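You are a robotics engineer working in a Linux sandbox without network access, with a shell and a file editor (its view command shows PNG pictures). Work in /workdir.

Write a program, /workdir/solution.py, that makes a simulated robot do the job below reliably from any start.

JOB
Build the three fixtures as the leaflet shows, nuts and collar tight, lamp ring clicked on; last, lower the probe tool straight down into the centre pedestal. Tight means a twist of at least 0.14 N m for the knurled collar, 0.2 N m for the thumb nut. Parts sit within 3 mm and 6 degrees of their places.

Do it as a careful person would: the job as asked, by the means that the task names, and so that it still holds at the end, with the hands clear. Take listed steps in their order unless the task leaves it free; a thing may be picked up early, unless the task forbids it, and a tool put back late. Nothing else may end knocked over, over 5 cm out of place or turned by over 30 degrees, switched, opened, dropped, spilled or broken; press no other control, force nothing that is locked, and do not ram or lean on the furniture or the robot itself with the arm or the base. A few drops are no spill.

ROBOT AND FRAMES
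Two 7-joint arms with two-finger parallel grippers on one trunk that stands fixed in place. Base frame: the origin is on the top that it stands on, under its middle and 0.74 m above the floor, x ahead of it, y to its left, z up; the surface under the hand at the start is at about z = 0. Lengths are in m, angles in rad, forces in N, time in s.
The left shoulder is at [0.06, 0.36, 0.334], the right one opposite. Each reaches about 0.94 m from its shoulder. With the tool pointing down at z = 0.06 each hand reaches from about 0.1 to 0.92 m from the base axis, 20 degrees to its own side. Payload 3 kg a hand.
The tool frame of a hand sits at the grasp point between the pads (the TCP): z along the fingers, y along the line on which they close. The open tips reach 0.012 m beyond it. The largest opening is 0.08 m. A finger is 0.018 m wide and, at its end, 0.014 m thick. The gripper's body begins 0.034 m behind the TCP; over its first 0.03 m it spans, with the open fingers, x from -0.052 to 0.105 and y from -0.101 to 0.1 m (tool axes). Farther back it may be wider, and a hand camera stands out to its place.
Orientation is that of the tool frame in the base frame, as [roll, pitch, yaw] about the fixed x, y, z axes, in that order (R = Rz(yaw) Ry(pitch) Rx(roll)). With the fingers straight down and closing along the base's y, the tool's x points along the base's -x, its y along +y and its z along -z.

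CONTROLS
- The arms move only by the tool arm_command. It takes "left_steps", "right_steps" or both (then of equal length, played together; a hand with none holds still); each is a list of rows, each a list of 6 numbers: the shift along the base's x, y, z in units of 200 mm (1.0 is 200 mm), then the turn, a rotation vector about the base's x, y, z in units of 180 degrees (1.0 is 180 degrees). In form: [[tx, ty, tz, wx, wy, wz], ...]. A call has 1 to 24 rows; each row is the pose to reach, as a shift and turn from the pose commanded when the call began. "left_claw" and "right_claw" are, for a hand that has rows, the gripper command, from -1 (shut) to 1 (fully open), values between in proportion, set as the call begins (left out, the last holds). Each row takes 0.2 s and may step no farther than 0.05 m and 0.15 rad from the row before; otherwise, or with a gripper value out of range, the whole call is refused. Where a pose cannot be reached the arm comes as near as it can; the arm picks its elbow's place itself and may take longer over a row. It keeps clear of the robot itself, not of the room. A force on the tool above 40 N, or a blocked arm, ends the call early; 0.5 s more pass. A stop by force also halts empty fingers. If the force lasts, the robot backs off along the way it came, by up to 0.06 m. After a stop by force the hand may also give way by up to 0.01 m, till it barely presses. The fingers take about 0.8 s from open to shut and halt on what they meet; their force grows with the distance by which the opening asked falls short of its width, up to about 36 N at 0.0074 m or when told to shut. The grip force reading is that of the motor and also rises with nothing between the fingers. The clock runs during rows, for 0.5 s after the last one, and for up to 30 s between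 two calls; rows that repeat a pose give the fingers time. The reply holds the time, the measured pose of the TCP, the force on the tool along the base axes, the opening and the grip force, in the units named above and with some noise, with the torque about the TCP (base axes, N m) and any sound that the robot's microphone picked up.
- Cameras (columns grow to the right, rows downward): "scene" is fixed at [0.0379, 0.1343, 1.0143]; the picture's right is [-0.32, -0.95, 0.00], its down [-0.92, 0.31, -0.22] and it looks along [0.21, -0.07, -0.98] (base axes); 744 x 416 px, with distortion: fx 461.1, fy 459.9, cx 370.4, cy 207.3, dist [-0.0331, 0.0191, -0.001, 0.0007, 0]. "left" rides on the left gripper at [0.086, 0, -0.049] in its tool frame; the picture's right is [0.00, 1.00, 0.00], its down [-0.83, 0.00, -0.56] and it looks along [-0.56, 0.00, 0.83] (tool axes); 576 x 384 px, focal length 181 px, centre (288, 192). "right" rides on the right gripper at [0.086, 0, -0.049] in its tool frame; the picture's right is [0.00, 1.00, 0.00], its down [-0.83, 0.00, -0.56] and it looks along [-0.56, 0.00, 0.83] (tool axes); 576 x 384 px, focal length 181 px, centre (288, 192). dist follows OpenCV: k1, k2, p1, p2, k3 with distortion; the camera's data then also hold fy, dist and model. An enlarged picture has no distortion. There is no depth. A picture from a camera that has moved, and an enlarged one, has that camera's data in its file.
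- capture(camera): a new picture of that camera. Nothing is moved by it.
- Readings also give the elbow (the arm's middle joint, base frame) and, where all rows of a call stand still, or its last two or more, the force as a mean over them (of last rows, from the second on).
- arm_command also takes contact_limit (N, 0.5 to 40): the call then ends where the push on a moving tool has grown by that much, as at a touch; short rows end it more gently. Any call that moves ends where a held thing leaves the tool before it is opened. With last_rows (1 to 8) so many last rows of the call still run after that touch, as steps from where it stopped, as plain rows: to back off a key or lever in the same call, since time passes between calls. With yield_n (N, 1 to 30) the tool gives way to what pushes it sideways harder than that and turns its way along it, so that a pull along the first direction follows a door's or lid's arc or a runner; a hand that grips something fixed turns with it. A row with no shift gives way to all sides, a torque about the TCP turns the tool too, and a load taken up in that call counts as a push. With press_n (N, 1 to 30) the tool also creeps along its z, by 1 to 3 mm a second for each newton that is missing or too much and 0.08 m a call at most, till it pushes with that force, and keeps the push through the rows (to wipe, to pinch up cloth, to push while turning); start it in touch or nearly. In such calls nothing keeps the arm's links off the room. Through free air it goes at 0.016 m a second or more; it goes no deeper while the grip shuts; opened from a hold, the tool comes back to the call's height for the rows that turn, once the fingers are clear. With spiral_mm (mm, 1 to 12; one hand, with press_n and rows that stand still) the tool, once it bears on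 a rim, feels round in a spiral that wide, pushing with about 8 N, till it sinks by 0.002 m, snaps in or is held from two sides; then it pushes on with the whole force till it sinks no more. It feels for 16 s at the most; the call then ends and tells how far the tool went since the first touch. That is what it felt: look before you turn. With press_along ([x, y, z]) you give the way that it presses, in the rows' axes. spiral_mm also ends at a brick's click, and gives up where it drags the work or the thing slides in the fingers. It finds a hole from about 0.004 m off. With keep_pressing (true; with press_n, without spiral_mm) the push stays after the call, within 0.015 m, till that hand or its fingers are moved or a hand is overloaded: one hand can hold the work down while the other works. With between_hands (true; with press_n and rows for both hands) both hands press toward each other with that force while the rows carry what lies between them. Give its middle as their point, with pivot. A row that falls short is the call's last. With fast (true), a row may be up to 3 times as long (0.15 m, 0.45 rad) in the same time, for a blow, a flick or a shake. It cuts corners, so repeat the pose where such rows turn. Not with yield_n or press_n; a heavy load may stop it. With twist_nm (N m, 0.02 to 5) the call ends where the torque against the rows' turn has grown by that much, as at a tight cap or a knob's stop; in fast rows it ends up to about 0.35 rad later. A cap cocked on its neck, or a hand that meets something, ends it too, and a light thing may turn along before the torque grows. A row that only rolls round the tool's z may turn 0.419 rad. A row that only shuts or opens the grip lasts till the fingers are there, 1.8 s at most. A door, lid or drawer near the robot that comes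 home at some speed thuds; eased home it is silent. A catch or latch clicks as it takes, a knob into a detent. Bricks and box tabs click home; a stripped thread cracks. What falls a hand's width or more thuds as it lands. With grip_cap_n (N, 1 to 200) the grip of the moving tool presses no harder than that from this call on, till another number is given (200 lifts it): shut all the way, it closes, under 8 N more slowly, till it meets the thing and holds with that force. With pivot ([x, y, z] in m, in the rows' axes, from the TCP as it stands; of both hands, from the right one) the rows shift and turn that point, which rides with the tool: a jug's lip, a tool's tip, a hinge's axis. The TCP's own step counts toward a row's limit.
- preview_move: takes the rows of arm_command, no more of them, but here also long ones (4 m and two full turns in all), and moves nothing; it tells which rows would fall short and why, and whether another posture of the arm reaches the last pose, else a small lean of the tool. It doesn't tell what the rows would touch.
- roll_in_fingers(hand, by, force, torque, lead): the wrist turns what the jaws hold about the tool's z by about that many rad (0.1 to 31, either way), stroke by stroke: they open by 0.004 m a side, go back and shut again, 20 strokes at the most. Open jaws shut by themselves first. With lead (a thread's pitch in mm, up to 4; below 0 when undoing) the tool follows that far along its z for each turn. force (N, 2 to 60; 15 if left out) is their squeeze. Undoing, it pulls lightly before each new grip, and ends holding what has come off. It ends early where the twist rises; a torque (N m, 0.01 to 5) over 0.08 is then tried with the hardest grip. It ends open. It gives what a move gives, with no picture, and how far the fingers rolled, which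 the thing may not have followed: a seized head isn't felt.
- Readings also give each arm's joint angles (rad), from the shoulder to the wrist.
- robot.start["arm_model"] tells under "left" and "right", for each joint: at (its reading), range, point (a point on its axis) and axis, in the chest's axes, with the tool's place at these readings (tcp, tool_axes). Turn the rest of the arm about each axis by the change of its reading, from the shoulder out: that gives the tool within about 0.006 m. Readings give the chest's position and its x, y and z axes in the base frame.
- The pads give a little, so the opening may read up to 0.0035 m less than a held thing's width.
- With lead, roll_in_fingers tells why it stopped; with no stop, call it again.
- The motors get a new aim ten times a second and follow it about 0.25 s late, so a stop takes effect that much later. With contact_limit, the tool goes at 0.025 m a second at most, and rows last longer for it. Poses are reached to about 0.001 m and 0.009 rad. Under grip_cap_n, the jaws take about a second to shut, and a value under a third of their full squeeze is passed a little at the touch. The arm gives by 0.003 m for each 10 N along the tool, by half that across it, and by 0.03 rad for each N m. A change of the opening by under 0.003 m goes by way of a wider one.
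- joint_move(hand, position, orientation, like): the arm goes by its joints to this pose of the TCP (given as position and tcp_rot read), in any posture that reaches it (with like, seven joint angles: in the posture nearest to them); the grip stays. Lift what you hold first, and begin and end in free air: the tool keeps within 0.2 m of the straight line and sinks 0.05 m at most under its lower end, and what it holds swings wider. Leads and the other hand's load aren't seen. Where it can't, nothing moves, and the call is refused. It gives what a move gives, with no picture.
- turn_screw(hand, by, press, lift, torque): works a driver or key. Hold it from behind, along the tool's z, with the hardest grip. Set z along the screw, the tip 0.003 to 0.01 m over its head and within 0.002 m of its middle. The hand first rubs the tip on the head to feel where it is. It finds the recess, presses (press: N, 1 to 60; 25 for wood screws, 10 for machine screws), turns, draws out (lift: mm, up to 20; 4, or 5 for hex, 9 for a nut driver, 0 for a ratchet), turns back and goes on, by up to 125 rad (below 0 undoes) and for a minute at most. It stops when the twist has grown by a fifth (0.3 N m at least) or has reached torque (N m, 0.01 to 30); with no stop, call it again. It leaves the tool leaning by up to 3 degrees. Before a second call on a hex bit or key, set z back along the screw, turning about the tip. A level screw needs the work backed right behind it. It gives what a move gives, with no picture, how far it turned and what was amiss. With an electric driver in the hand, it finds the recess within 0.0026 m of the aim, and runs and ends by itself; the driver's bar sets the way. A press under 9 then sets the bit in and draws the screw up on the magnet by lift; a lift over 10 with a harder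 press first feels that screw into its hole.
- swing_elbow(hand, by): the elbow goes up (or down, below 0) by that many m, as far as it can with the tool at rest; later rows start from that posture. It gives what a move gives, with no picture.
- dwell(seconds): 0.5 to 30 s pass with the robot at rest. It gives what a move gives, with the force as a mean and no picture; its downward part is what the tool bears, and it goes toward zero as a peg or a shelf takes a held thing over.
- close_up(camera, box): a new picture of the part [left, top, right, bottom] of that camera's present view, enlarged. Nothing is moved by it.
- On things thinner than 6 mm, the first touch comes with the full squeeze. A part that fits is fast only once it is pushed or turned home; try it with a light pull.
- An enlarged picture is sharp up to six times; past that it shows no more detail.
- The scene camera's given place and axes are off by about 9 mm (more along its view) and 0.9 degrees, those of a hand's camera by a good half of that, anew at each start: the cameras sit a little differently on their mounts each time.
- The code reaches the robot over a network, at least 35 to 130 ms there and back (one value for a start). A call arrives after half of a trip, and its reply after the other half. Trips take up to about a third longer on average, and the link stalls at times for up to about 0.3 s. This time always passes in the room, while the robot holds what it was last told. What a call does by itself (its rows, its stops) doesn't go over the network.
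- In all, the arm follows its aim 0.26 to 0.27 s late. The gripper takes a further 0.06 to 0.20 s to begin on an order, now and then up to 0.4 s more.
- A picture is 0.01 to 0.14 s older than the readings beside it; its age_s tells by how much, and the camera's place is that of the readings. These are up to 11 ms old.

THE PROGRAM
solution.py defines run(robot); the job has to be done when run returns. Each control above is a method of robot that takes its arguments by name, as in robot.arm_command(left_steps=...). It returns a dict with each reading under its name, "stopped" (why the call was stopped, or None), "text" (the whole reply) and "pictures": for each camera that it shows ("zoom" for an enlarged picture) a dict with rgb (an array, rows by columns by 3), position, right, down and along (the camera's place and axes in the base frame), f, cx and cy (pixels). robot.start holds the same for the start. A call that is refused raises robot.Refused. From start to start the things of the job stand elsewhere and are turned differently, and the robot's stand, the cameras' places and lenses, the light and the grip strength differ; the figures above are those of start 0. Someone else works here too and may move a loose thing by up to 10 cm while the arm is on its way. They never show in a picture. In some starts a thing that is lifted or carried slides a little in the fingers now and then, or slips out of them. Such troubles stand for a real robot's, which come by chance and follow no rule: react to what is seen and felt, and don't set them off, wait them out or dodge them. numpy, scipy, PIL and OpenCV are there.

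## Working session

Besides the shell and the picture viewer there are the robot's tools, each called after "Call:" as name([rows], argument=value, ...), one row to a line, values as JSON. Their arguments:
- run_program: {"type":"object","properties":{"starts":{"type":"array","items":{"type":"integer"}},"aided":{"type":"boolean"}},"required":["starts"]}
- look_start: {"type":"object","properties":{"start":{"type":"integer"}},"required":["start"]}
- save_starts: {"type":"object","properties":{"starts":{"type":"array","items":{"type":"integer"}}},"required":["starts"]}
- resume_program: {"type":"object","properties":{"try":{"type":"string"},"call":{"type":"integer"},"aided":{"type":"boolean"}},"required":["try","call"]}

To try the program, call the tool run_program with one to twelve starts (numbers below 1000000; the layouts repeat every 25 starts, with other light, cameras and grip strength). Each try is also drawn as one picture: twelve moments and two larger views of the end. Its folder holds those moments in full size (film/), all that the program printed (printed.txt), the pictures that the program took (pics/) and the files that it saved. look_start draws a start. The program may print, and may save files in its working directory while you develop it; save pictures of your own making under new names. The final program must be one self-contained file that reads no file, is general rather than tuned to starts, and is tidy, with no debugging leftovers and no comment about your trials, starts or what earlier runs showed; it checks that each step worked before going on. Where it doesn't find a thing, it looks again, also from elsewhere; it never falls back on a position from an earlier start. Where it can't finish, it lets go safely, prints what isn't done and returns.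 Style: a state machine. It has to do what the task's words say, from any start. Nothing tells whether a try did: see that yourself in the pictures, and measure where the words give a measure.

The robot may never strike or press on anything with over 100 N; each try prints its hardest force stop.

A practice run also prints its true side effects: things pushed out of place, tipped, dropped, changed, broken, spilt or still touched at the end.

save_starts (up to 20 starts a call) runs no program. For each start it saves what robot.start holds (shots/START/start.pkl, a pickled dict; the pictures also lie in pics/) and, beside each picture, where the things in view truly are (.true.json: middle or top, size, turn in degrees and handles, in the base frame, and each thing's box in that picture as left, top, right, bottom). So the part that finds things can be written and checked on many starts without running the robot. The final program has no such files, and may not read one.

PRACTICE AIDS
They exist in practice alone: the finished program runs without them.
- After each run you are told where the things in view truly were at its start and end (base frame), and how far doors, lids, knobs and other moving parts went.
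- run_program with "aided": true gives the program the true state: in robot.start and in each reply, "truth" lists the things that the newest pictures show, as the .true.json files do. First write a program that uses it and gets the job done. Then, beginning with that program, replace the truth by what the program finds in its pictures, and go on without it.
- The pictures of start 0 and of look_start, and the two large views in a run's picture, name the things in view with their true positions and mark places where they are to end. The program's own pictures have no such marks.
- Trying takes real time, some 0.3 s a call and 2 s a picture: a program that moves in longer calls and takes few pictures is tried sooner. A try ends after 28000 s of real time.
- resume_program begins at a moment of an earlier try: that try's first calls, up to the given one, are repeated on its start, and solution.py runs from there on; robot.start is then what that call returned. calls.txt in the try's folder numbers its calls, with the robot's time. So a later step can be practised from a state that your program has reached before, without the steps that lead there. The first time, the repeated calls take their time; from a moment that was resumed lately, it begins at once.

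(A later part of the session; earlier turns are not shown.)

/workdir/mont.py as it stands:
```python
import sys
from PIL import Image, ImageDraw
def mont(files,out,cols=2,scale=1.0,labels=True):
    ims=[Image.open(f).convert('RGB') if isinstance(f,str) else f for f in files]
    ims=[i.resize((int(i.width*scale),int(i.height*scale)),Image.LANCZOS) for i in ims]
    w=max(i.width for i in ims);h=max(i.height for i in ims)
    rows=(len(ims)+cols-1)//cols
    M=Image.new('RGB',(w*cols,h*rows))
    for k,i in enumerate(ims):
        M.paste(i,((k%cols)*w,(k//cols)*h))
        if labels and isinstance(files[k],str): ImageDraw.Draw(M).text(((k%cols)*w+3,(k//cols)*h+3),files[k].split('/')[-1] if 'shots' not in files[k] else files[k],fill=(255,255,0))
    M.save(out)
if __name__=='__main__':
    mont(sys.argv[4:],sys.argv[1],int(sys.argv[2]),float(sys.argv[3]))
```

Call:
run_program(starts=[0,1,2,5,6,7])

```text
start 0: the program ran to its end; ended at 2890 s after 1002 calls; force stops 3, the hardest at 40 N; side effects: none; picture: runs/031_start0/film.png
truly, at the start (base frame, m): rotary base middle [0.23, 0.202, 0.009], turned -80.0 degrees; steel plate middle [0.339, 0.216, 0.014], turned -91.0 degrees; chrome barrel middle [0.405, 0.288, 0.022], turned -90.0 degrees; blue ring middle [0.186, 0.322, 0.005], turned -59.0 degrees; brass core middle [0.405, 0.246, 0.02], turned -90.0 degrees; trial key tool middle [0.405, -0.325, 0.056], turned -90.0 degrees; pedestal block middle [0.22, -0.321, 0.02], turned -108.0 degrees; green cell middle [0.383, 0.415, 0.013], turned -109.0 degrees; spring contact middle [0.405, 0.204, 0.024], turned -90.0 degrees; pedestal barrel middle [0.405, 0.162, 0.035], turned -90.0 degrees; trial probe tool middle [0.405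, -0.269, 0.047], turned -90.0 degrees; nest base middle [0.134, -0.187, 0.006], turned -132.0 degrees; reader housing middle [0.326, -0.348, 0.007], turned -85.0 degrees; trial stylus tool middle [0.405, -0.381, 0.047], turned -90.0 degrees; knurled collar middle [0.312, 0.304, 0.007], turned -84.0 degrees; lamp ring middle [0.323, 0.413, 0.005], turned -75.0 degrees
truly, at the end (base frame, m): rotary base middle [0.31, 0.068, 0.021], turned -90.0 degrees; steel plate middle [0.31, 0.082, 0.027], turned -90.0 degrees; chrome barrel middle [0.31, 0.082, 0.034], turned -67.0 degrees; blue ring middle [0.309, 0.082, 0.034], turned 166.0 degrees; brass core middle [0.31, 0.083, 0.045], turned -97.0 degrees; trial key tool middle [0.405, -0.325, 0.056], turned -90.0 degrees; pedestal block middle [0.321, -0.05, 0.032], turned -90.0 degrees; green cell middle [0.346, -0.051, 0.031], turned -109.0 degrees; spring contact middle [0.31, -0.05, 0.042], turned -90.0 degrees; pedestal barrel middle [0.31, -0.05, 0.063], turned -90.0 degrees; trial probe tool middle [0.405, -0.269, 0.047], turned -90.0 degrees; nest base middle [0.31, -0.172, 0.018], turned -90.0 degrees; reader housing middle [0.254, -0.378, 0.007], turned -86.0 degrees; trial stylus tool middle [0.405, -0.381, 0.047], turned -90.0 degrees; knurled collar middle [0.31, -0.05, 0.053], turned -83.0 degrees; lamp ring middle [0.31, -0.05, 0.092], turned -120.0 degrees
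nest base: it slipped out of the fingers
nest base: it is not where it was left
nest base: it slipped out of the fingers
nest base: the way was blocked
first thumb nut: it is not firmly in its place
second thumb nut: it slipped out of the fingers
steel plate: it is not where it was left
steel plate: it slipped out of the fingers
reader housing: the way was blocked
reader housing: the way was blocked
Stopped at the reader housing: it was not found.
Not done: reader housing, key tool, stylus tool, probe tool

start 1: the program ran to its end; ended at 2028 s after 723 calls; force stops 1, the hardest at 40 N; side effects: none; picture: runs/031_start1/film.png
truly, at the start (base frame, m): rotary base middle [0.2, 0.075, 0.009], turned -86.0 degrees; steel plate middle [0.261, 0.228, 0.003], turned -75.0 degrees; chrome barrel middle [0.405, 0.288, 0.022], turned -90.0 degrees; blue ring middle [0.2, 0.283, 0.005], turned -67.0 degrees; brass core middle [0.405, 0.246, 0.02], turned -90.0 degrees; trial key tool middle [0.405, -0.325, 0.056], turned -90.0 degrees; pedestal block middle [0.208, -0.456, 0.02], turned -70.0 degrees; green cell middle [0.377, 0.412, 0.013], turned -116.0 degrees; spring contact middle [0.405, 0.204, 0.024], turned -90.0 degrees; pedestal barrel middle [0.405, 0.162, 0.035], turned -90.0 degrees; trial probe tool middle [0.405, -0.269, 0.047], turned -90.0 degrees; nest base middle [0.199, -0.245, 0.006], turned -55.0 degrees; reader housing middle [0.325, -0.344, 0.007], turned -95.0 degrees; trial stylus tool middle [0.405, -0.381, 0.047], turned -90.0 degrees; knurled collar middle [0.315, 0.307, 0.007], turned -80.0 degrees; lamp ring middle [0.386, 0.373, 0.005], turned -93.0 degrees
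truly, at the end (base frame, m): rotary base middle [0.31, 0.068, 0.021], turned -90.0 degrees; steel plate middle [0.31, 0.082, 0.027], turned -90.0 degrees; chrome barrel middle [0.31, 0.082, 0.034], turned -89.0 degrees; blue ring middle [0.31, 0.082, 0.034], turned -63.0 degrees; brass core middle [0.31, 0.082, 0.045], turned -90.0 degrees; trial key tool middle [0.311, 0.082, 0.07], turned -90.0 degrees; pedestal block middle [0.321, -0.05, 0.032], turned -90.0 degrees; green cell middle [0.346, -0.05, 0.031], turned -116.0 degrees; spring contact middle [0.31, -0.05, 0.042], turned -90.0 degrees; pedestal barrel middle [0.31, -0.05, 0.063], turned -85.0 degrees; trial probe tool middle [0.31, -0.051, 0.094], turned -90.0 degrees; nest base middle [0.31, -0.172, 0.018], turned -90.0 degrees; reader housing middle [0.31, -0.155, 0.028], turned -90.0 degrees; trial stylus tool middle [0.314, -0.171, 0.057], turned -91.0 degrees; knurled collar middle [0.31, -0.05, 0.053], turned -79.0 degrees; lamp ring middle [0.31, -0.05, 0.092], turned -116.0 degrees
nest base: it is not where it was
nest base: it is not where it was left
probe tool: it is not firmly in its place
probe tool: it is not firmly in its place
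probe tool: it is not firmly in its place

start 2: the program ran to its end; ended at 2500 s after 919 calls; force stops 1, the hardest at 40 N; side effects: none; picture: runs/031_start2/film.png
truly, at the start (base frame, m): rotary base middle [0.247, 0.206, 0.009], turned -106.0 degrees; steel plate middle [0.325, 0.174, 0.005], turned -91.0 degrees; chrome barrel middle [0.405, 0.288, 0.022], turned -90.0 degrees; blue ring middle [0.18, 0.302, 0.005], turned -79.0 degrees; brass core middle [0.405, 0.246, 0.02], turned -90.0 degrees; trial key tool middle [0.405, -0.325, 0.056], turned -90.0 degrees; pedestal block middle [0.218, -0.448, 0.02], turned -104.0 degrees; green cell middle [0.341, 0.338, 0.013], turned -102.0 degrees; spring contact middle [0.405, 0.204, 0.024], turned -90.0 degrees; pedestal barrel middle [0.405, 0.162, 0.035], turned -90.0 degrees; trial probe tool middle [0.405, -0.269, 0.047], turned -90.0 degrees; nest base middle [0.178, -0.261, 0.006], turned -69.0 degrees; reader housing middle [0.269, -0.313, 0.007], turned -67.0 degrees; trial stylus tool middle [0.405, -0.381, 0.047], turned -90.0 degrees; knurled collar middle [0.322, 0.292, 0.007], turned -110.0 degrees; lamp ring middle [0.256, 0.324, 0.005], turned -75.0 degrees
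truly, at the end (base frame, m): rotary base middle [0.31, 0.068, 0.021], turned -90.0 degrees; steel plate middle [0.31, 0.082, 0.027], turned -90.0 degrees; chrome barrel middle [0.31, 0.082, 0.034], turned -89.0 degrees; blue ring middle [0.309, 0.082, 0.034], turned 148.0 degrees; brass core middle [0.31, 0.082, 0.045], turned -92.0 degrees; trial key tool middle [0.309, 0.083, 0.07], turned -90.0 degrees; pedestal block middle [0.321, -0.05, 0.032], turned -90.0 degrees; green cell middle [0.346, -0.05, 0.031], turned -162.0 degrees; spring contact middle [0.31, -0.05, 0.042], turned -91.0 degrees; pedestal barrel middle [0.31, -0.05, 0.063], turned -89.0 degrees; trial probe tool middle [0.31, -0.049, 0.094], turned -90.0 degrees; nest base middle [0.31, -0.172, 0.018], turned -90.0 degrees; knurled collar middle [0.31, -0.05, 0.053], turned -110.0 degrees; lamp ring middle [0.31, -0.05, 0.092], turned -89.0 degrees; thumb nut middle [0.31, 0.036, 0.033], turned -153.0 degrees; tape measure middle [0.685, -0.52, 0.033], turned -110.0 degrees
rotary base: it is not where it was
nest base: it is not where it was left
nest base: it is not where it was left
nest base: it is not where it was left
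steel plate: it could not be slid
probe tool: it is not firmly in its place

start 5: the program ran to its end; ended at 1543 s after 542 calls; force stops 0; side effects: none; picture: runs/031_start5/film.png
truly, at the start (base frame, m): rotary base middle [0.251, 0.222, 0.009], turned -98.0 degrees; steel plate middle [0.326, 0.18, 0.009], turned -56.0 degrees; chrome barrel middle [0.405, 0.288, 0.022], turned -90.0 degrees; blue ring middle [0.181, 0.248, 0.005], turned -110.0 degrees; brass core middle [0.405, 0.246, 0.02], turned -90.0 degrees; trial key tool middle [0.405, -0.325, 0.056], turned -90.0 degrees; pedestal block middle [0.315, -0.455, 0.02], turned -116.0 degrees; green cell middle [0.297, 0.307, 0.013], turned -64.0 degrees; spring contact middle [0.405, 0.204, 0.024], turned -90.0 degrees; pedestal barrel middle [0.405, 0.162, 0.035], turned -90.0 degrees; trial probe tool middle [0.405, -0.269, 0.047], turned -90.0 degrees; nest base middle [0.181, -0.207, 0.006], turned -82.0 degrees; reader housing middle [0.296, -0.298, 0.007], turned -102.0 degrees; trial stylus tool middle [0.405, -0.381, 0.047], turned -90.0 degrees; knurled collar middle [0.339, 0.34, 0.007], turned -97.0 degrees; lamp ring middle [0.305, 0.419, 0.005], turned -95.0 degrees
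truly, at the end (base frame, m): rotary base middle [0.31, 0.068, 0.021], turned -90.0 degrees; steel plate middle [0.242, 0.053, 0.011], turned -90.0 degrees; chrome barrel middle [0.31, 0.082, 0.034], turned -83.0 degrees; blue ring middle [0.181, 0.248, 0.005], turned -110.0 degrees; brass core middle [0.405, 0.246, 0.02], turned -90.0 degrees; trial key tool middle [0.405, -0.325, 0.056], turned -90.0 degrees; pedestal block middle [0.321, -0.05, 0.032], turned -90.0 degrees; green cell middle [0.297, 0.307, 0.013], turned -64.0 degrees; spring contact middle [0.405, 0.204, 0.024], turned -90.0 degrees; pedestal barrel middle [0.405, 0.162, 0.035], turned -90.0 degrees; trial probe tool middle [0.405, -0.269, 0.047], turned -90.0 degrees; nest base middle [0.31, -0.172, 0.018], turned -90.0 degrees; reader housing middle [0.296, -0.298, 0.007], turned -102.0 degrees; trial stylus tool middle [0.405, -0.381, 0.047], turned -90.0 degrees; knurled collar middle [0.339, 0.34, 0.007], turned -97.0 degrees; lamp ring middle [0.305, 0.419, 0.005], turned -95.0 degrees
nest base: it is not where it was
nest base: it is not where it was left
nest base: it is not where it was left
steel plate: it is not where it was
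steel plate: it is not where it was left
steel plate: it slipped out of the fingers
Stopped at the steel plate: there is no way to grip it.
Not done: steel plate, brass core, blue ring, spring contact, green cell, pedestal barrel, knurled collar, lamp ring, reader housing, key tool, stylus tool, probe tool

start 6: the program ran to its end; ended at 2870 s after 1059 calls; force stops 3, the hardest at 40 N; side effects: none; picture: runs/031_start6/film.png
truly, at the start (base frame, m): rotary base middle [0.225, 0.217, 0.009], turned -88.0 degrees; steel plate middle [0.313, 0.253, 0.004], turned -88.0 degrees; chrome barrel middle [0.405, 0.288, 0.022], turned -90.0 degrees; blue ring middle [0.16, 0.289, 0.005], turned -98.0 degrees; brass core middle [0.405, 0.246, 0.02], turned -90.0 degrees; trial key tool middle [0.405, -0.325, 0.056], turned -90.0 degrees; pedestal block middle [0.267, -0.447, 0.02], turned -103.0 degrees; green cell middle [0.289, 0.409, 0.013], turned -95.0 degrees; spring contact middle [0.405, 0.204, 0.024], turned -90.0 degrees; pedestal barrel middle [0.405, 0.162, 0.035], turned -90.0 degrees; trial probe tool middle [0.405, -0.269, 0.047], turned -90.0 degrees; nest base middle [0.205, -0.29, 0.006], turned -70.0 degrees; reader housing middle [0.328, -0.347, 0.007], turned -74.0 degrees; trial stylus tool middle [0.405, -0.381, 0.047], turned -90.0 degrees; knurled collar middle [0.348, 0.326, 0.007], turned -96.0 degrees; lamp ring middle [0.352, 0.387, 0.005], turned -118.0 degrees
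truly, at the end (base frame, m): rotary base middle [0.31, 0.068, 0.021], turned -90.0 degrees; steel plate middle [0.31, 0.082, 0.027], turned 90.0 degrees; chrome barrel middle [0.31, 0.082, 0.034], turned -66.0 degrees; blue ring middle [0.31, 0.081, 0.034], turned 172.0 degrees; brass core middle [0.31, 0.082, 0.045], turned -85.0 degrees; trial key tool middle [0.405, -0.325, 0.056], turned -90.0 degrees; pedestal block middle [0.321, -0.05, 0.032], turned -90.0 degrees; green cell middle [0.347, -0.05, 0.031], turned -96.0 degrees; spring contact middle [0.31, -0.05, 0.042], turned -82.0 degrees; pedestal barrel middle [0.31, -0.05, 0.063], turned -80.0 degrees; trial probe tool middle [0.405, -0.269, 0.047], turned -90.0 degrees; nest base middle [0.31, -0.172, 0.018], turned -90.0 degrees; reader housing middle [0.191, -0.051, 0.007], turned -90.0 degrees; trial stylus tool middle [0.405, -0.381, 0.047], turned -90.0 degrees; knurled collar middle [0.31, -0.05, 0.053], turned -81.0 degrees; lamp ring middle [0.31, -0.05, 0.092], turned -163.0 degrees
nest base: it is not where it was left
nest base: it is not where it was left
nest base: it is not where it was left
nest base: it is not where it was left
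second thumb nut: it is not firmly in its place
steel plate: it is not where it was left
lamp ring: it did not go in
lamp ring: it did not go in
reader housing: it did not go in
reader housing: it did not go in
reader housing: it did not go in
reader housing: it did not go in
reader housing: it did not go in
reader housing: it did not go in
reader housing: it did not go in
reader housing: it did not go in
reader housing: it did not go in
reader housing: it did not go in
reader housing: it did not go in
reader housing: it did not go in
Stopped at the reader housing: it did not go in.
Not done: reader housing, key tool, stylus tool, probe tool

start 7: the program ran to its end; ended at 1638 s after 574 calls; force stops 1, the hardest at 40 N; side effects: none; picture: runs/031_start7/film.png
truly, at the start (base frame, m): rotary base middle [0.267, 0.237, 0.009], turned -90.0 degrees; steel plate middle [0.347, 0.206, 0.011], turned -91.0 degrees; chrome barrel middle [0.405, 0.288, 0.022], turned -90.0 degrees; blue ring middle [0.144, 0.238, 0.005], turned -102.0 degrees; brass core middle [0.405, 0.246, 0.02], turned -90.0 degrees; trial key tool middle [0.405, -0.325, 0.056], turned -90.0 degrees; pedestal block middle [0.293, -0.416, 0.02], turned -111.0 degrees; green cell middle [0.311, 0.366, 0.013], turned -97.0 degrees; spring contact middle [0.405, 0.204, 0.024], turned -90.0 degrees; pedestal barrel middle [0.405, 0.162, 0.035], turned -90.0 degrees; trial probe tool middle [0.405, -0.269, 0.047], turned -90.0 degrees; nest base middle [0.185, -0.333, 0.006], turned -84.0 degrees; reader housing middle [0.319, -0.294, 0.007], turned -96.0 degrees; trial stylus tool middle [0.405, -0.381, 0.047], turned -90.0 degrees; knurled collar middle [0.322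, 0.32, 0.007], turned -55.0 degrees; lamp ring middle [0.179, 0.384, 0.005], turned -117.0 degrees
truly, at the end (base frame, m): rotary base middle [0.31, 0.068, 0.021], turned -90.0 degrees; steel plate middle [0.347, 0.206, 0.011], turned -91.0 degrees; chrome barrel middle [0.405, 0.288, 0.022], turned -90.0 degrees; blue ring middle [0.144, 0.238, 0.005], turned -102.0 degrees; brass core middle [0.405, 0.246, 0.02], turned -90.0 degrees; trial key tool middle [0.405, -0.325, 0.056], turned -90.0 degrees; pedestal block middle [0.321, -0.05, 0.032], turned -90.0 degrees; green cell middle [0.311, 0.366, 0.013], turned -97.0 degrees; spring contact middle [0.405, 0.204, 0.024], turned -90.0 degrees; pedestal barrel middle [0.405, 0.162, 0.035], turned -90.0 degrees; trial probe tool middle [0.405, -0.269, 0.047], turned -90.0 degrees; nest base middle [0.31, -0.172, 0.018], turned -90.0 degrees; reader housing middle [0.319, -0.294, 0.007], turned -96.0 degrees; trial stylus tool middle [0.405, -0.381, 0.047], turned -90.0 degrees; knurled collar middle [0.322, 0.32, 0.007], turned -55.0 degrees; lamp ring middle [0.179, 0.384, 0.005], turned -117.0 degrees
rotary base: it is not where it was
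nest base: the fingers met something on their way to it
nest base: it is not where it was left
second thumb nut: it slipped out of the fingers
second thumb nut: it slipped out of the fingers
Stopped at the second thumb nut: it was not found.
Not done: second thumb nut, chrome barrel, steel plate, brass core, blue ring, spring contact, green cell, pedestal barrel, knurled collar, lamp ring, reader housing, key tool, stylus tool, probe tool
```

```bash
cd /workdir; ./lq runs/031_start0 "APPROACH nest" 48
```

```text
S32 #94 APPROACH nest base left w52 goal (309.8 -172.0 11.7 y-90.0 t0.0) SEAT
  FIT13 refine nest base sup 0.69 n298 d=[-3.74  2.87 -0.3 ] (133.5 -186.6 -0.2 y47.9 t0.2)
  *#108 t213 l0 joint_move  -> (210.1 -157.8 56.3 y-117.9 t0.3) o0.0 F[3.9, 1.8, -0.1] stopped: the held thing left the tool
PRINT nest base: it slipped out of the fingers
S36 #109 SEARCH nest base 
  FIT14 refine nest base sup 0.43 n493 d=[-2.26 -0.45 -0.06] (307.5 -172.4 11.6 y-89.9 t0.0)
S37 #120 SEARCH nest base 
S38 #120 INSPECT nest base 
  *REFUSED joint_move it found no way there; nothing moved
  FIT19 refine nest base sup 0.64 n266 d=[ 0.19  0.37 -0.  ] (136.7 -183.5 0.2 y48.2 t0.2)
S40 #127 APPROACH nest base right w52 goal (430.0 -21.1 360.1 y-90.0 t77.4) PASS
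  FIT23 in_both_views nest base sup 0.65 n415 d=[ 0.22 -0.14 -0.93] (430.2 -21.3 358.9 y-90.1 t76.8)
  FIT24 in_hand nest base sup 0.55 n282 d=[ 0.13  2.34 -3.14] (310.3 -169.8 50.8 y-90.0 t2.3)
    slid 0.55 0.55 [-2.35  0.13 -3.13] [0.01 2.42 0.02]
  *#163 t333 l14  {cl: 7} -> (309.9 -140.2 31.6 y-90.0 t3.1) o51.5 F[-0.5, -0.1, 0.8] TOUCH
  *#164 t350 l3  {press_n: 10, press_along: [0, 0, -1], spiral_mm: 3} -> (313.3 -140.0 31.4 y-91.2 t2.5) o51.5 F[-0.4, 2.1, 9.3] the left: [0.0031, -0.0004, 0.0]
S47 #164 RELEASE nest base height 3.34
  FIT25 refine nest base sup 0.37 n286 d=[-2.09  1.24  0.02] (310.6 -171.5 11.7 y-93.4 t0.0)
PRINT nest base: it is not where it was left
S49 #167 INSPECT nest base 
  FIT26 refine nest base sup 0.32 n575 d=[1.5  0.94 0.02] (314.2 -171.8 11.7 y-89.5 t0.0)
  FIT27 refine nest base sup 0.33 n582 d=[1.5  0.98 0.03] (314.2 -171.7 11.7 y90.5 t0.0)
  FIT28 refine nest base sup 0.50 n342 d=[1.78 0.98 0.02] (314.5 -171.7 24.3 y110.1 t179.9)
  FIT29 refine nest base sup 0.50 n342 d=[1.78 0.98 0.02] (314.5 -171.7 24.3 y-69.9 t179.9)
S51 #182 APPROACH nest base right w52 goal (430.0 -10.4 294.7 y90.0 t84.0) PASS
  *#218 t451 l3   -> (309.1 -137.8 68.4 y-89.9 t0.0) o0.2 F[0.6, 0.2, 0.2] the held thing left the tool
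PRINT nest base: it slipped out of the fingers
S57 #219 SEARCH nest base 
  FIT34 refine nest base sup 0.41 n816 d=[-0.06  0.1  -0.04] (309.7 -171.9 11.7 y-91.3 t0.0)
  FIT35 refine nest base sup 0.57 n421 d=[-2.65 -2.47  0.01] (309.7 -172.9 34.5 y-94.2 t168.1)
S58 #230 SEARCH nest base 
S59 #230 INSPECT nest base 
  FIT36 refine nest base sup 0.43 n309 d=[-0.85  3.71 -0.02] (331.5 -177.5 24.1 y-85.8 t179.7)
  FIT37 refine nest base sup 0.43 n309 d=[-0.85  3.71 -0.02] (331.5 -177.5 24.1 y94.2 t179.7)
  FIT38 refine nest base sup 0.34 n570 d=[-0.84 -0.97  0.17] (331.4 -182.2 11.7 y98.0 t0.2)
  FIT39 refine nest base sup 0.34 n573 d=[-1.56  3.27  0.1 ] (330.7 -178.0 11.6 y-81.2 t0.1)
  FIT40 slanted nest base sup 0.64 n323 d=[ 0.46 -0.14  6.08] (331.9 -177.7 30.2 y-80.0 t170.2)
S61 #236 APPROACH nest base right w52 goal (430.0 -14.0 330.0 y-90.0 t89.9) PASS
  FIT43 in_both_views nest base sup 0.37 n358 d=[-1.66  4.61 -2.61] (428.1 -9.8 327.4 y-90.7 t93.5)
PRINT nest base: the way was blocked
  *#267 t565 r6  {cl: 3} -> (328.8 -144.2 37.5 y98.4 t9.8) o51.9 F[-0.5, -0.5, 0.7] TOUCH
S67 #267 RELEASE nest base height 3.47
  FIT44 refine nest base sup 0.60 n134 d=[ 2.41 -0.03 -0.03] (335.6 -178.0 30.2 y-76.5 t170.2)
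S70 #270 APPROACH nest base right w52 goal (430.0 -13.9 328.2 y90.0 t82.6) PASS
  FIT45 refine nest base sup 0.56 n134 d=[-0.31  2.75 -0.  ] (335.2 -175.2 30.2 y-76.5 t170.2)
  FIT46 refine nest base sup 0.56 n134 d=[-0.31  2.75 -0.  ] (335.2 -175.2 30.2 y103.5 t170.2)
  FIT47 in_both_views nest base sup 0.58 n396 d=[-0.13  1.35 -0.29] (429.8 -12.5 327.6 y88.7 t82.7)
  FIT48 in_hand nest base sup 0.54 n171 d=[ 0.06 -0.53 -0.21] (309.9 -172.4 53.5 y-90.1 t0.2)
```

```bash
cd /workdir && ./lq runs/031_start0 "APPROACH reader" 30 | cut -c1-200
```

```text
S269 #827 APPROACH reader housing left w62 goal (190.0 -50.0 0.0 y-90.0 t0.0) FETCH
  *REFUSED joint_move it found no way there; nothing moved
PRINT reader housing: the way was blocked
  *#841 t2380 l6  {cl: 3} -> (327.0 -347.7 17.5 y4.5 t0.1) o61.4 F[-0.4, 0.2, 0.3] TOUCH
S274 #841 RELEASE reader housing height 0.10
S277 #844 APPROACH reader housing left w62 goal (190.0 -50.0 0.0 y-90.0 t0.0) FETCH
  *REFUSED joint_move it found no way there; nothing moved
S279 #844 APPROACH reader housing left w62 goal (190.0 -50.0 0.0 y-90.0 t0.0) FETCH
  *REFUSED joint_move it found no way there; nothing moved
PRINT reader housing: the way was blocked
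  *#856 t2410 l6  {cl: 3} -> (328.1 -347.5 18.6 y-175.5 t25.1) o61.5 F[-0.9, 0.2, -0.4] TOUCH
S284 #856 RELEASE reader housing height -0.00
S287 #859 APPROACH reader housing right w-8 goal (332.5 -307.7 -0.2 y-85.4 t0.2) DRAG
  *#860 t2441 l10   -> (304.2 -349.9 70.8 y-175.5 t25.1) o69.4 F[-0.4, 0.4, 0.5] left hand out of reach, approached as far as the arm can: row 1 (row 1: the arm would meet the other arm; short by 0.01
  *REFUSED joint_move it found no way there; nothing moved
S289 #860 APPROACH reader housing right w-8 goal (298.0 -374.5 -0.2 y-85.4 t0.2) DRAG
  *#861 t2468 l9   -> (304.1 -349.9 71.3 y-175.5 t25.1) o69.4 F[-0.3, -0.5, 0.9] left hand out of reach, approached as far as the arm can: row 1 (row 1: the arm would meet the other arm; short by 0.02
  *REFUSED joint_move it found no way there; nothing moved
S291 #861 APPROACH reader housing right w-8 goal (290.5 -362.8 -0.2 y-85.4 t0.2) DRAG
  *#862 t2499 l9   -> (304.1 -349.9 71.2 y-175.5 t25.1) o69.4 F[0.0, 1.0, 0.4] left hand out of reach, approached as far as the arm can: row 1 (row 1: the arm would meet the other arm; short by 0.023 
  *REFUSED joint_move it found no way there; nothing moved
S293 #862 APPROACH reader housing left w-8 goal (270.1 -329.5 -0.2 y-85.4 t0.2) DRAG
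  *REFUSED joint_move it found no way there; nothing moved
S295 #862 APPROACH reader housing right w-8 goal (345.0 -425.4 -0.2 y-85.4 t0.2) DRAG
  *#863 t2560 l9   -> (304.1 -349.9 71.3 y-175.5 t25.1) o69.4 F[0.2, 0.6, -0.7] left hand out of reach, approached as far as the arm can: row 1 (row 1: the arm would meet the other arm; short by 0.024
  *REFUSED joint_move it found no way there; nothing moved
S297 #863 APPROACH reader housing left w-8 goal (253.6 -378.3 -0.2 y-85.4 t0.2) DRAG
S298 #867 DRAG reader housing 
  *#869 t2598 l4  {cl: 3} -> (332.4 -348.8 26.8 y170.7 t15.1) o0.0 F[0.3, -0.5, 0.0] TOUCH
  *#870 t2602 l14  {press_n: 5, press_along: [0, 0, -1]} -> (258.6 -379.3 26.8 y170.8 t15.2) o0.0 F[1.2, 2.1, 5.3] 
```

```bash
cd /workdir && grep -E "FIT(1[2-9]|2[0-2]) |^S3[2-9]|#10[4-9] " runs/031_start0/log.txt | cut -c1-230; for s in 1 2 5 6 7; do grep -B1 -E "PRINT (nest|rotary)" runs/031_start$s/log.txt | grep FIT | sed "s/^/s$s/"; done; python3 mont.py v/a.png 3 0.7 runs/031_start0/fit0{12,13,18,19,20,24}.jpg
```

```text
S32 #94 APPROACH nest base real 419 left grip (-34.0 0.0 14.0 y0.0 t0.0) w52 goal (309.8 -172.0 11.7 y-90.0 t0.0) SEAT
  FIT12 refine nest base sup 0.97 n298 d=[-3.65  2.93 -0.24] (133.6 -186.6 -0.1 y-132.0 t0.1)
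  FIT13 refine nest base sup 0.69 n298 d=[-3.74  2.87 -0.3 ] (133.5 -186.6 -0.2 y47.9 t0.2)
S33 #103 GRASP nest base real 434 
   #104 t207 l5   -> (156.4 -161.6 27.7 y-132.3 t0.3) o59.9 F[-0.1, -0.2, -0.5] T[0.0, -0.03, -0.01] q[1.3,0.5,0.0,2.3,-0.1,0.4,-0.9] 
  *#105 t209 l6  {'contact_limit': 6} -> (156.6 -161.7 14.1 y-132.3 t0.3) o59.9 F[0.0, -0.1, 0.2] T[0.0, 0.03, 0.0] q[1.3,0.6,0.0,2.2,-0.1,0.3,-0.9] 
   #106 t211 l1  {'left_claw': -1.0} -> (156.6 -161.6 13.8 y-132.2 t0.2) o51.2 F[0.4, 0.0, 0.0] T[-0.04, -0.02, -0.03] q[1.3,0.6,0.0,2.2,-0.1,0.3,-0.9] 
S34 #106 CARRY nest base real 439 
   #107 t212 l2   -> (156.2 -161.1 50.0 y-132.3 t0.2) o52.6 F[-0.4, 0.0, 0.1] T[0.02, 0.0, -0.01] q[1.3,0.5,0.1,2.3,-0.1,0.4,-0.9] 
  *#108 t213 l0 joint_move  -> (210.1 -157.8 56.3 y-117.9 t0.3) o0.0 F[3.9, 1.8, -0.1] T[-0.08, 0.36, -0.02] q[1.3,0.5,0.0,2.2,-0.0,0.4,-0.8] stopped: the held thing left the tool
S35 #108 RECOVER nest base real 442 
   #109 t214 l3   -> (204.3 -158.9 101.7 y-118.7 t0.1) o0.0 F[-0.3, 0.0, -0.1] T[0.03, 0.0, -0.02] q[1.3,0.4,0.0,2.3,-0.0,0.5,-0.8] 
S36 #109 SEARCH nest base real 442 
  FIT14 refine nest base sup 0.43 n493 d=[-2.26 -0.45 -0.06] (307.5 -172.4 11.6 y-89.9 t0.0)
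  FIT15 refine nest base sup 0.85 n846 d=[2.83 2.69 0.12] (136.4 -183.9 -0.0 y-131.8 t0.2)
S37 #120 SEARCH nest base real 508 
S38 #120 INSPECT nest base real 508 
  FIT16 refine nest base sup 0.98 n134 d=[ 0.17  0.36 -0.02] (136.6 -183.6 12.8 y-123.9 t179.8)
  FIT17 refine nest base sup 0.98 n134 d=[ 0.17  0.36 -0.02] (136.6 -183.6 12.8 y56.1 t179.8)
  FIT18 refine nest base sup 0.92 n266 d=[ 0.13  0.26 -0.01] (136.6 -183.7 0.2 y-131.8 t0.2)
  FIT19 refine nest base sup 0.64 n266 d=[ 0.19  0.37 -0.  ] (136.7 -183.5 0.2 y48.2 t0.2)
  FIT20 slanted nest base sup 0.96 n134 d=[-0.56 -0.67 -0.52] (136.1 -184.3 12.2 y-156.0 t178.4)
S39 #127 PLAN nest base real 535 
  FIT21 refine nest base sup 0.94 n134 d=[-0.01 -0.1  -0.17] (136.6 -183.7 12.6 y-115.7 t179.8)
  FIT22 refine nest base sup 0.94 n134 d=[-0.01 -0.1  -0.17] (136.6 -183.7 12.6 y64.3 t179.8)
S320 #952 SEARCH reader housing real 3687 
S321 #952 SEARCH reader housing real 3687 
S322 #952 SEARCH reader housing real 3688 
S323 #963 SEARCH reader housing real 3714 
S324 #969 SEARCH reader housing real 3733 
S325 #972 SEARCH reader housing real 3739 
S326 #979 SEARCH reader housing real 3757 
S327 #979 SEARCH reader housing real 3762 
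S328 #979 SEARCH reader housing real 3762 
S329 #979 SEARCH reader housing real 3763 
S330 #979 SEARCH reader housing real 3763 
S331 #979 SEARCH reader housing real 3764 
S332 #979 GIVE_UP reader housing real 3764 
S333 #979 RETIRE reader housing real 3764 
s1  FIT13 refine nest base sup 0.23 n266 d=[-4.86  4.97 -0.04] (194.6 -239.4 0.0 y126.7 t0.0)
s1  FIT24 refine nest base sup 0.57 n298 d=[ 0.38  0.39 -0.36] (165.1 -23.4 -0.4 y-89.8 t0.2)
s2  FIT2 refine rotary base sup 0.03 n305 d=[0.66 6.4  0.  ] (247.1 211.9 0.1 y81.7 t0.0)
s2  FIT45 refine nest base sup 0.63 n298 d=[ 0.6   0.41 -0.25] (165.4 -24.6 -0.2 y-89.6 t0.0)
s2  FIT54 refine nest base sup 0.67 n298 d=[ 0.49 -1.02 -0.19] (165.8 -25.8 -0.2 y-89.6 t0.2)
s2  FIT63 refine nest base sup 0.61 n298 d=[ 0.12 -0.81 -0.19] (165.0 -25.7 -0.2 y-90.1 t0.1)
s5  FIT13 refine nest base sup 0.41 n296 d=[ 1.25 -6.34 -0.08] (177.8 -181.0 -0.1 y-82.2 t0.1)
s5  FIT24 refine nest base sup 0.64 n298 d=[ 0.01 -0.18 -0.29] (164.6 -25.0 -0.3 y-89.9 t0.0)
s5  FIT33 refine nest base sup 0.59 n298 d=[ 4.05  0.22 -0.3 ] (168.8 -24.8 -0.3 y-89.2 t0.2)
s6  FIT25 refine nest base sup 0.59 n286 d=[-0.1  -0.8  -0.24] (309.9 -171.7 11.5 y-90.6 t0.1)
s6  FIT35 refine nest base sup 0.47 n290 d=[ 2.21 -0.54  0.02] (313.2 -170.8 11.7 y-88.6 t0.0)
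s6  FIT45 refine nest base sup 0.61 n288 d=[-0.19  0.68 -0.26] (309.9 -171.8 11.4 y-89.9 t0.2)
s6  FIT55 refine nest base sup 0.42 n292 d=[2.43 3.17 0.02] (312.0 -168.4 11.7 y-87.0 t0.0)
s7  FIT2 refine rotary base sup 0.06 n279 d=[-6.08  0.1   0.  ] (260.7 237.2 0.0 y84.7 t0.0)
s7  FIT49 refine nest base sup 0.56 n298 d=[-0.39 -1.32 -0.39] (165.3 -26.1 -0.4 y-89.6 t0.3)
```

View /workdir/v/a.png

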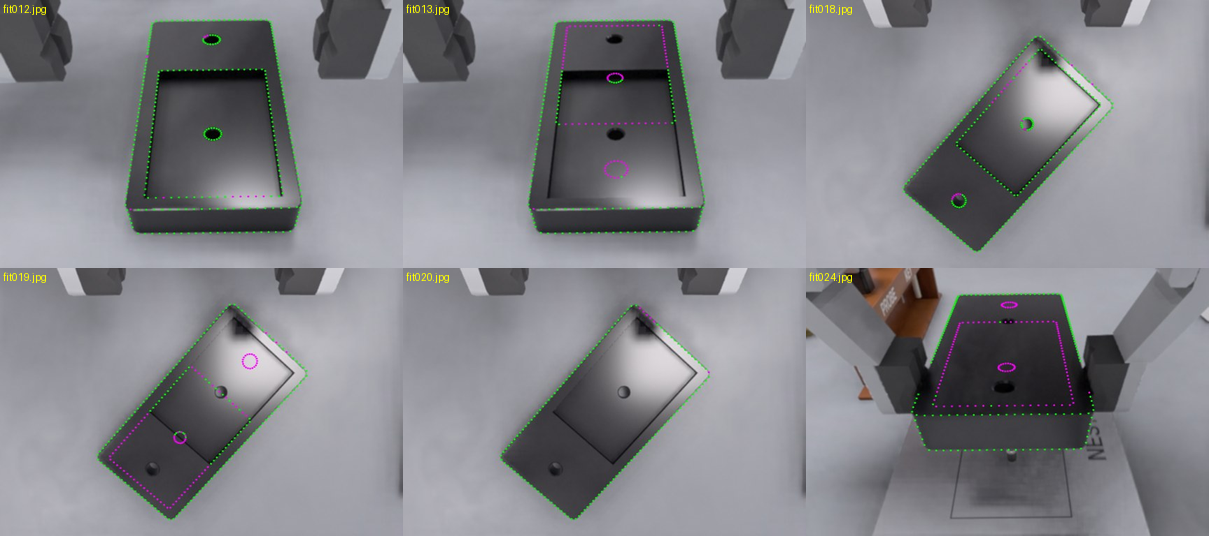

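```bash
cd /workdir && W=250 ./lq runs/031_start6 "APPROACH lamp" 34 | cut -c1-250
```

```text
S254 #862 APPROACH lamp ring left w23 goal (390.0 425.0 0.0 y5.9 t0.0) FETCH
  *#881 t2394 l6  {cl: 3} -> (390.0 425.6 14.4 y6.0 t14.9) o22.2 F[0.1, -0.6, 0.3] TOUCH
S257 #881 RELEASE lamp ring height -0.11
S260 #884 APPROACH lamp ring left w23 goal (310.5 -50.3 86.7 y-44.9 t0.0) SEAT
    slid 0.93 0.93 [ 3.16 -0.04 -2.55] [-0.   -0.04 -0.  ]
  *#901 t2422 l6  {cl: 7} -> (308.3 -47.1 107.0 y-45.0 t0.3) o22.2 F[0.3, 0.6, 0.6] TOUCH
  *#902 t2440 l3  {press_n: 10, press_along: [0, 0, -1], spiral_mm: 2} -> (307.0 -49.0 106.7 y-45.9 t0.6) o22.2 F[1.9, 1.4, 8.4] the left: [-0.0013, -0.0007, -0.0001]
PRINT lamp ring: it did not go in
    slid 0.90 0.94 [-0.46  0.02  0.37] [ 0.01 -0.69 -0.  ]
  *#909 t2449 l6  {cl: 7} -> (307.1 -47.7 107.1 y-44.9 t0.7) o22.1 F[-0.3, 0.2, 0.5] TOUCH
  *#910 t2466 l3  {press_n: 10, press_along: [0, 0, -1], spiral_mm: 3} -> (308.0 -46.0 106.9 y-45.7 t0.3) o22.1 F[-2.3, -1.7, 9.0] the left: [0.0009, 0.0017, -0.0001]
PRINT lamp ring: it did not go in
    slid 0.88 0.94 [0.07 0.01 0.08] [ 0.02 -1.82 -0.  ]
  *#917 t2476 l6  {cl: 7} -> (308.2 -49.2 107.0 y-45.1 t1.3) o22.1 F[0.6, -0.7, 1.3] TOUCH
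  *#918 t2480 l3  {press_n: 10, press_along: [0, 0, -1], spiral_mm: 4} -> (309.6 -49.7 100.3 y-45.1 t1.9) o22.0 F[0.2, 0.8, 1.5] the left: [0.0012, 0.0002, -0.0064] | heard: snap | SANK
S270 #918 RELEASE lamp ring height -1.97
S275 #921 APPROACH reader housing left w62 goal (190.0 -50.0 0.0 y-89.9 t0.0) FETCH
  *#935 t2506 l6  {cl: 3} -> (190.7 -50.8 16.5 y-0.1 t0.1) o61.6 F[0.8, -0.6, -0.2] TOUCH
S278 #935 RELEASE reader housing height -0.15
S281 #938 APPROACH reader housing right w40 goal (309.8 -156.0 20.1 y-89.9 t0.0) SEAT
    slid 0.95 0.95 [ 0.46  0.   -0.34] [-0.03  0.07 -0.02]
  FIT159 refine nest base sup 0.79 n102 d=[-0.17  0.43 -0.11] (309.7 -171.5 11.3 y-89.9 t0.3)
  *#961 t2544 r5  {cl: 7} -> (308.8 -156.3 41.8 y90.4 t0.3) o38.9 F[-0.4, 0.6, 0.5] TOUCH
  *#962 t2562 r3  {press_n: 10, press_along: [0, 0, -1], spiral_mm: 2} -> (308.5 -153.8 41.7 y89.3 t0.1) o38.9 F[-1.6, -0.4, 7.8] the right: [-0.0005, 0.0017, 0.0]
PRINT reader housing: it did not go in
    slid 0.95 0.95 [ 0.14  0.02 -0.09] [ 0.01 -0.1   0.  ]
  FIT161 refine nest base sup 0.76 n102 d=[ 0.21  0.1  -0.06] (309.9 -171.4 11.2 y-90.0 t0.3)
  *#969 t2571 r5  {cl: 7} -> (310.0 -156.7 41.6 y90.3 t0.1) o38.9 F[0.4, 0.9, 0.6] TOUCH
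  *#970 t2588 r3  {press_n: 10, press_along: [0, 0, -1], spiral_mm: 3} -> (310.5 -159.1 41.5 y89.2 t0.4) o38.9 F[-0.2, 1.8, 6.8] the right: [-0.0002, -0.0026, 0.0]
PRINT reader housing: it did not go in
    slid 0.94 0.94 [ 0.07 -0.02  0.16] [-0.03 -0.06 -0.03]
  *#977 t2598 r5  {cl: 7} -> (310.3 -156.1 41.7 y90.4 t0.3) o38.9 F[-0.2, -0.4, 0.0] TOUCH
  *#978 t2615 r3  {press_n: 10, press_along: [0, 0, -1], spiral_mm: 4} -> (311.6 -155.5 41.3 y90.9 t0.4) o38.9 F[0.5, 1.4, 5.8] the right: [0.0007, -0.0006, 0.0]
PRINT reader housing: it did not go in
```

```bash
cd /workdir && W=250 ./lg runs/031_start1 | sed -n '/APPROACH probe/,$p' | head -32 | cut -c1-220; echo; for s in 0 6; do grep -B12 "nut: it is not firmly" runs/031_start$s/log.txt | grep -E "roll_in|FIT" | cut -c1-330 | sed -E 's/ T\[[^]]*\]//'; done
```

```text
S237 #617 APPROACH probe tool right grip (0.0 0.0 64.0 y180.0 t0.0) w20 goal (310.7 -50.7 62.3 y-90.0 t0.0) SEAT
  FIT111 refine probe tool sup 0.93 n279 d=[ 0.   -0.44 -0.06] (404.9 -268.6 14.4 y-90.6 t0.0)
  FIT112 in_hand probe tool sup 0.89 n334 d=[-0.7  -0.13  0.14] (309.8 -50.9 113.3 y-89.8 t0.4)
    slid 0.89 0.89 [ 0.14  0.72 -0.03] [-0.25 -0.52  0.05]
  FIT113 refine lamp ring sup 0.92 n217 d=[-0.61  1.09  0.03] (310.0 -49.6 86.9 y-30.0 t0.1)
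  *#634 t1858 r17  {cl: 7} -> (310.5 -50.2 125.5 y90.1 t0.7) o19.4 F[0.0, 0.1, -0.6] heard: snap | stop row 17: TOUCH
S242 #634 RELEASE probe tool height -0.95
  FIT114 refine probe tool sup 0.89 n279 d=[ 2.75 -2.19 -0.04] (312.8 -50.6 62.3 y-90.2 t0.1)
PRINT probe tool: it is not firmly in its place
S244 #637 INSPECT probe tool 
  FIT115 refine probe tool sup 0.84 n520 d=[ 0.09 -0.   -0.01] (312.9 -50.6 62.3 y-90.6 t0.2)
  FIT116 refine probe tool sup 0.48 n344 d=[-2.84 -0.15 -0.02] (310.0 -50.9 126.3 y-124.1 t179.9)
  FIT117 slanted probe tool sup 0.87 n536 d=[-3.66  0.04  0.13] (309.2 -50.6 62.4 y-90.3 t3.4)
S246 #643 APPROACH probe tool right grip (0.0 0.0 64.0 y180.0 t0.0) w20 goal (310.0 -49.6 62.3 y-90.0 t0.0) SEAT
  FIT118 refine probe tool sup 0.88 n280 d=[-0.08 -0.05 -0.06] (312.8 -50.7 62.2 y-90.3 t0.2)
  FIT119 in_hand probe tool sup 0.77 n337 d=[-0.51  0.34 -0.21] (310.0 -48.6 112.9 y-89.8 t0.6)
    slid 0.77 0.77 [ 0.68  0.54 -0.36] [-0.27  0.32 -0.07]
  FIT120 refine lamp ring sup 0.93 n119 d=[-0.16  0.01 -0.01] (309.9 -49.6 86.9 y-30.0 t0.1)
  *#657 t1903 r17  {cl: 7} -> (309.9 -48.8 161.0 y90.2 t0.4) o19.3 F[0.7, 0.8, 0.7] stop row 4: TOUCH
  *#658 t1910 r3  {press_n: 10, press_along: [0, 0, -1], spiral_mm: 3} -> (313.2 -49.7 126.5 y90.3 t0.8) o19.3 F[0.7, 0.4, 0.5] the right: [0.0029, -0.0017, -0.0344] | stop row 3: SANK
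S251 #658 RELEASE probe tool height -0.62
  FIT121 refine probe tool sup 0.81 n270 d=[-2.75 -2.93  0.05] (309.8 -52.8 62.4 y-89.5 t0.0)
PRINT probe tool: it is not firmly in its place
S253 #661 INSPECT probe tool 
  FIT122 refine probe tool sup 0.80 n519 d=[-0.24  0.07  0.04] (309.6 -52.7 62.4 y-90.8 t0.1)
  FIT123 refine probe tool sup 0.51 n391 d=[ 0.15 -0.45 -0.04] (310.0 -53.2 126.3 y-80.1 t180.0)
  FIT124 slanted probe tool sup 0.86 n516 d=[-0.77  5.72  0.22] (308.8 -47.0 62.6 y-89.4 t5.7)
S255 #667 APPROACH probe tool right grip (0.0 0.0 64.0 y180.0 t0.0) w20 goal (309.9 -49.5 62.3 y-90.0 t0.0) SEAT
  FIT125 refine probe tool sup 0.77 n279 d=[ 0.01  0.56 -0.02] (309.6 -52.2 62.4 y-89.9 t0.1)
  FIT126 in_hand probe tool sup 0.73 n334 d=[ 0.7  -0.18 -0.17] (310.9 -49.6 112.3 y-89.9 t0.7)
    slid 0.73 0.87 [ 3.39 -0.6  -0.9 ] [ 0.5   2.89 -0.05]
  FIT127 refine lamp ring sup 0.94 n111 d=[ 0.03 -0.09 -0.01] (309.9 -49.7 86.9 y-30.0 t0.1)

  *#337 t916 l0 roll_in_fingers {'by': 10, 'force': 20, 'torque': 0.3, 'lead': 1.0} -> (309.8 36.5 47.2 y116.9 t0.4) o38.2 F[0.1, -0.5, 0.2] q[-0.1,0.5,0.9,2.6,-1.1,0.4,-2.6] fingers rolled: 10.001 | strokes: 4
  *#339 t959 l0 roll_in_fingers {'by': 10, 'force': 20, 'torque': 0.3, 'lead': 1.0} -> (310.0 36.6 45.6 y84.6 t0.6) o38.2 F[-0.1, 0.1, 0.4] q[-0.2,0.5,0.9,2.6,-1.1,0.5,-3.1] fingers rolled: 10.001 | strokes: 4
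  *#341 t1014 l0 roll_in_fingers {'by': 10, 'force': 20, 'torque': 0.3, 'lead': 1.0} -> (309.9 35.9 47.0 y-129.0 t0.8) o38.3 F[0.4, 0.0, -0.8] q[0.2,0.4,0.5,2.6,-0.7,0.3,-0.9] fingers rolled: 10.001 | strokes: 5
  *#343 t1062 l0 roll_in_fingers {'by': 10, 'force': 20, 'torque': 0.3, 'lead': 1.0} -> (310.3 36.2 46.2 y-162.1 t0.5) o38.2 F[0.3, -0.2, -0.1] q[0.1,0.4,0.6,2.6,-0.8,0.3,-1.3] fingers rolled: 10.001 | strokes: 5
  FIT52 refine first thumb nut sup 1.00 n253 d=[-0.42  0.04  0.07] (309.5 36.0 24.1 y-30.0 t0.0)
  *#475 t1341 l0 roll_in_fingers {'by': 10, 'force': 20, 'torque': 0.3, 'lead': 1.0} -> (309.9 -208.3 49.4 y100.3 t0.9) o38.1 F[0.4, 0.4, 0.7] q[0.4,0.9,0.8,1.9,-0.9,0.8,-2.8] fingers rolled: 10.001 | strokes: 4
  *#477 t1394 l0 roll_in_fingers {'by': 10, 'force': 20, 'torque': 0.3, 'lead': 1.0} -> (310.3 -208.6 49.5 y-112.9 t0.9) o38.1 F[0.4, -1.1, -0.2] q[0.8,0.7,0.4,1.9,-0.4,0.6,-0.5] fingers rolled: 10.001 | strokes: 5
  *#479 t1439 l0 roll_in_fingers {'by': 10, 'force': 20, 'torque': 0.3, 'lead': 1.0} -> (309.6 -209.1 49.9 y-145.6 t0.4) o37.7 F[0.4, -0.1, 0.2] q[0.7,0.7,0.5,1.9,-0.6,0.6,-1.0] fingers rolled: 10.001 | strokes: 5
  *#481 t1486 l0 roll_in_fingers {'by': 10, 'force': 20, 'torque': 0.3, 'lead': 1.0} -> (310.2 -209.1 48.8 y-178.2 t0.4) o38.0 F[0.0, -0.5, -0.2] q[0.6,0.8,0.6,1.9,-0.7,0.7,-1.5] fingers rolled: 10.001 | strokes: 5
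  FIT73 refine second thumb nut sup 0.98 n250 d=[ 0.69 -0.08  0.03] (310.4 -209.2 24.4 y30.1 t0.0)
```

```bash
cd /workdir && for s in 0 1 2 5 6 7; do echo "== $s"; grep -E "roll_in|nut: it is not firmly" runs/031_start$s/log.txt | sed -E "s/.*-> \(([^)]*)\).*T(\[[^]]*\]).*fingers rolled: ([0-9.]+) . strokes: [0-9]+(.*)/\1 \3 \4/; s/the twist at the wrist rose to the torque asked for/TORQUE/" | awk '{printf "%s/%s %s %s; ", $3,$6,$8,$9} END{print ""}'; done; python3 mont.py v/a.png 3 0.7 runs/031_start6/fit{158,159,160}.jpg runs/031_start1/fit{114,117,124}.jpg; ls runs/031_start6/fit1[45]?.jpg | head -3; grep -E "FIT.*lamp" runs/031_start6/log.txt | cut -c1-150
```

```text
== 0
43.8/10.001  ; 43.5/10.001  ; 44.3/10.001  ; 43.9/10.001  ; 45.6/10.001  ; 47.2/10.001  ; 45.6/10.001  ; 47.0/10.001  ; 46.2/10.001  ; thumb/is firmly in; 45.6/7.557 stopped: TORQUE; 46.4/10.001  ; 46.9/10.001  ; 45.7/10.001  ; 47.3/10.001  ; 48.2/8.151 stopped: TORQUE; 63.6/10.001  ; 63.2/8.814 stopped: TORQUE; 
== 1
45.0/10.001  ; 44.6/10.001  ; 45.4/10.001  ; 44.3/10.001  ; 46.5/3.944 stopped: TORQUE; 46.9/10.001  ; 48.1/10.001  ; 50.2/10.001  ; 49.1/10.001  ; 51.8/10.001  ; 50.8/10.001  ; 51.8/10.001  ; 50.5/4.276 stopped: TORQUE; 64.3/10.001  ; 63.8/8.831 stopped: TORQUE; 
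== 2
43.9/10.001  ; 42.1/10.001  ; 45.2/10.001  ; 44.3/10.001  ; 48.1/10.001  ; 46.4/8.168 stopped: TORQUE; 46.9/10.001  ; 47.2/10.001  ; 47.0/10.001  ; 48.1/10.001  ; 49.7/10.001  ; 49.8/10.001  ; 49.8/10.001  ; 49.9/10.001  ; 49.1/5.166 stopped: TORQUE; 63.6/10.001  ; 63.1/8.814 stopped: TORQUE; 
== 5
44.5/10.001  ; 43.1/10.001  ; 45.2/10.001  ; 45.1/10.001  ; 47.4/10.001  ; 47.9/10.001  ; 47.0/6.144 stopped: TORQUE; 50.7/10.001  ; 51.2/10.001  ; 49.2/10.001  ; 51.1/7.959 stopped: TORQUE; 
== 6
43.8/10.001  ; 42.7/10.001  ; 42.9/10.001  ; 45.5/10.001  ; 46.6/6.493 stopped: TORQUE; 47.2/10.001  ; 45.9/10.001  ; 47.2/10.001  ; 47.6/10.001  ; 49.2/10.001  ; 49.4/10.001  ; 49.5/10.001  ; 49.9/10.001  ; 48.8/10.001  ; thumb/is firmly in; 50.3/10.001  ; 49.5/4.73 stopped: TORQUE; 63.4/10.001  ; 63.0/8.692 stopped: TORQUE; 
== 7
43.1/10.001  ; 43.0/10.001  ; 44.4/10.001  ; 44.6/10.001  ; 46.3/10.001  ; 46.3/6.999 stopped: TORQUE; 
runs/031_start6/fit140.jpg
runs/031_start6/fit141.jpg
runs/031_start6/fit142.jpg
  FIT143 refine lamp ring sup 0.99 n216 d=[-0.28  0.17 -0.01] (351.7 387.1 -0.0 y-0.0 t0.1)
  FIT144 refine lamp ring sup 0.99 n215 d=[-0.45 -0.06 -0.03] (388.6 425.5 -0.0 y5.9 t0.1)
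  FIT145 refine lamp ring sup 0.96 n224 d=[-0.36  0.02 -0.01] (388.2 425.5 -0.0 y5.9 t0.1)
  FIT146 in_hand lamp ring sup 0.93 n172 d=[ 2.21 -2.27 -2.53] (312.3 -52.5 107.0 y-45.1 t0.4)
  FIT148 in_hand lamp ring sup 0.90 n172 d=[ 0.05 -0.06  0.01] (307.4 -48.3 106.0 y-43.9 t0.1)
  FIT150 in_hand lamp ring sup 0.88 n172 d=[0.02 0.02 0.09] (308.9 -48.3 105.1 y-44.2 t0.8)
  FIT152 refine lamp ring sup 0.88 n223 d=[-1.79  1.82 -0.  ] (309.6 -49.7 86.8 y-44.9 t0.0)
```

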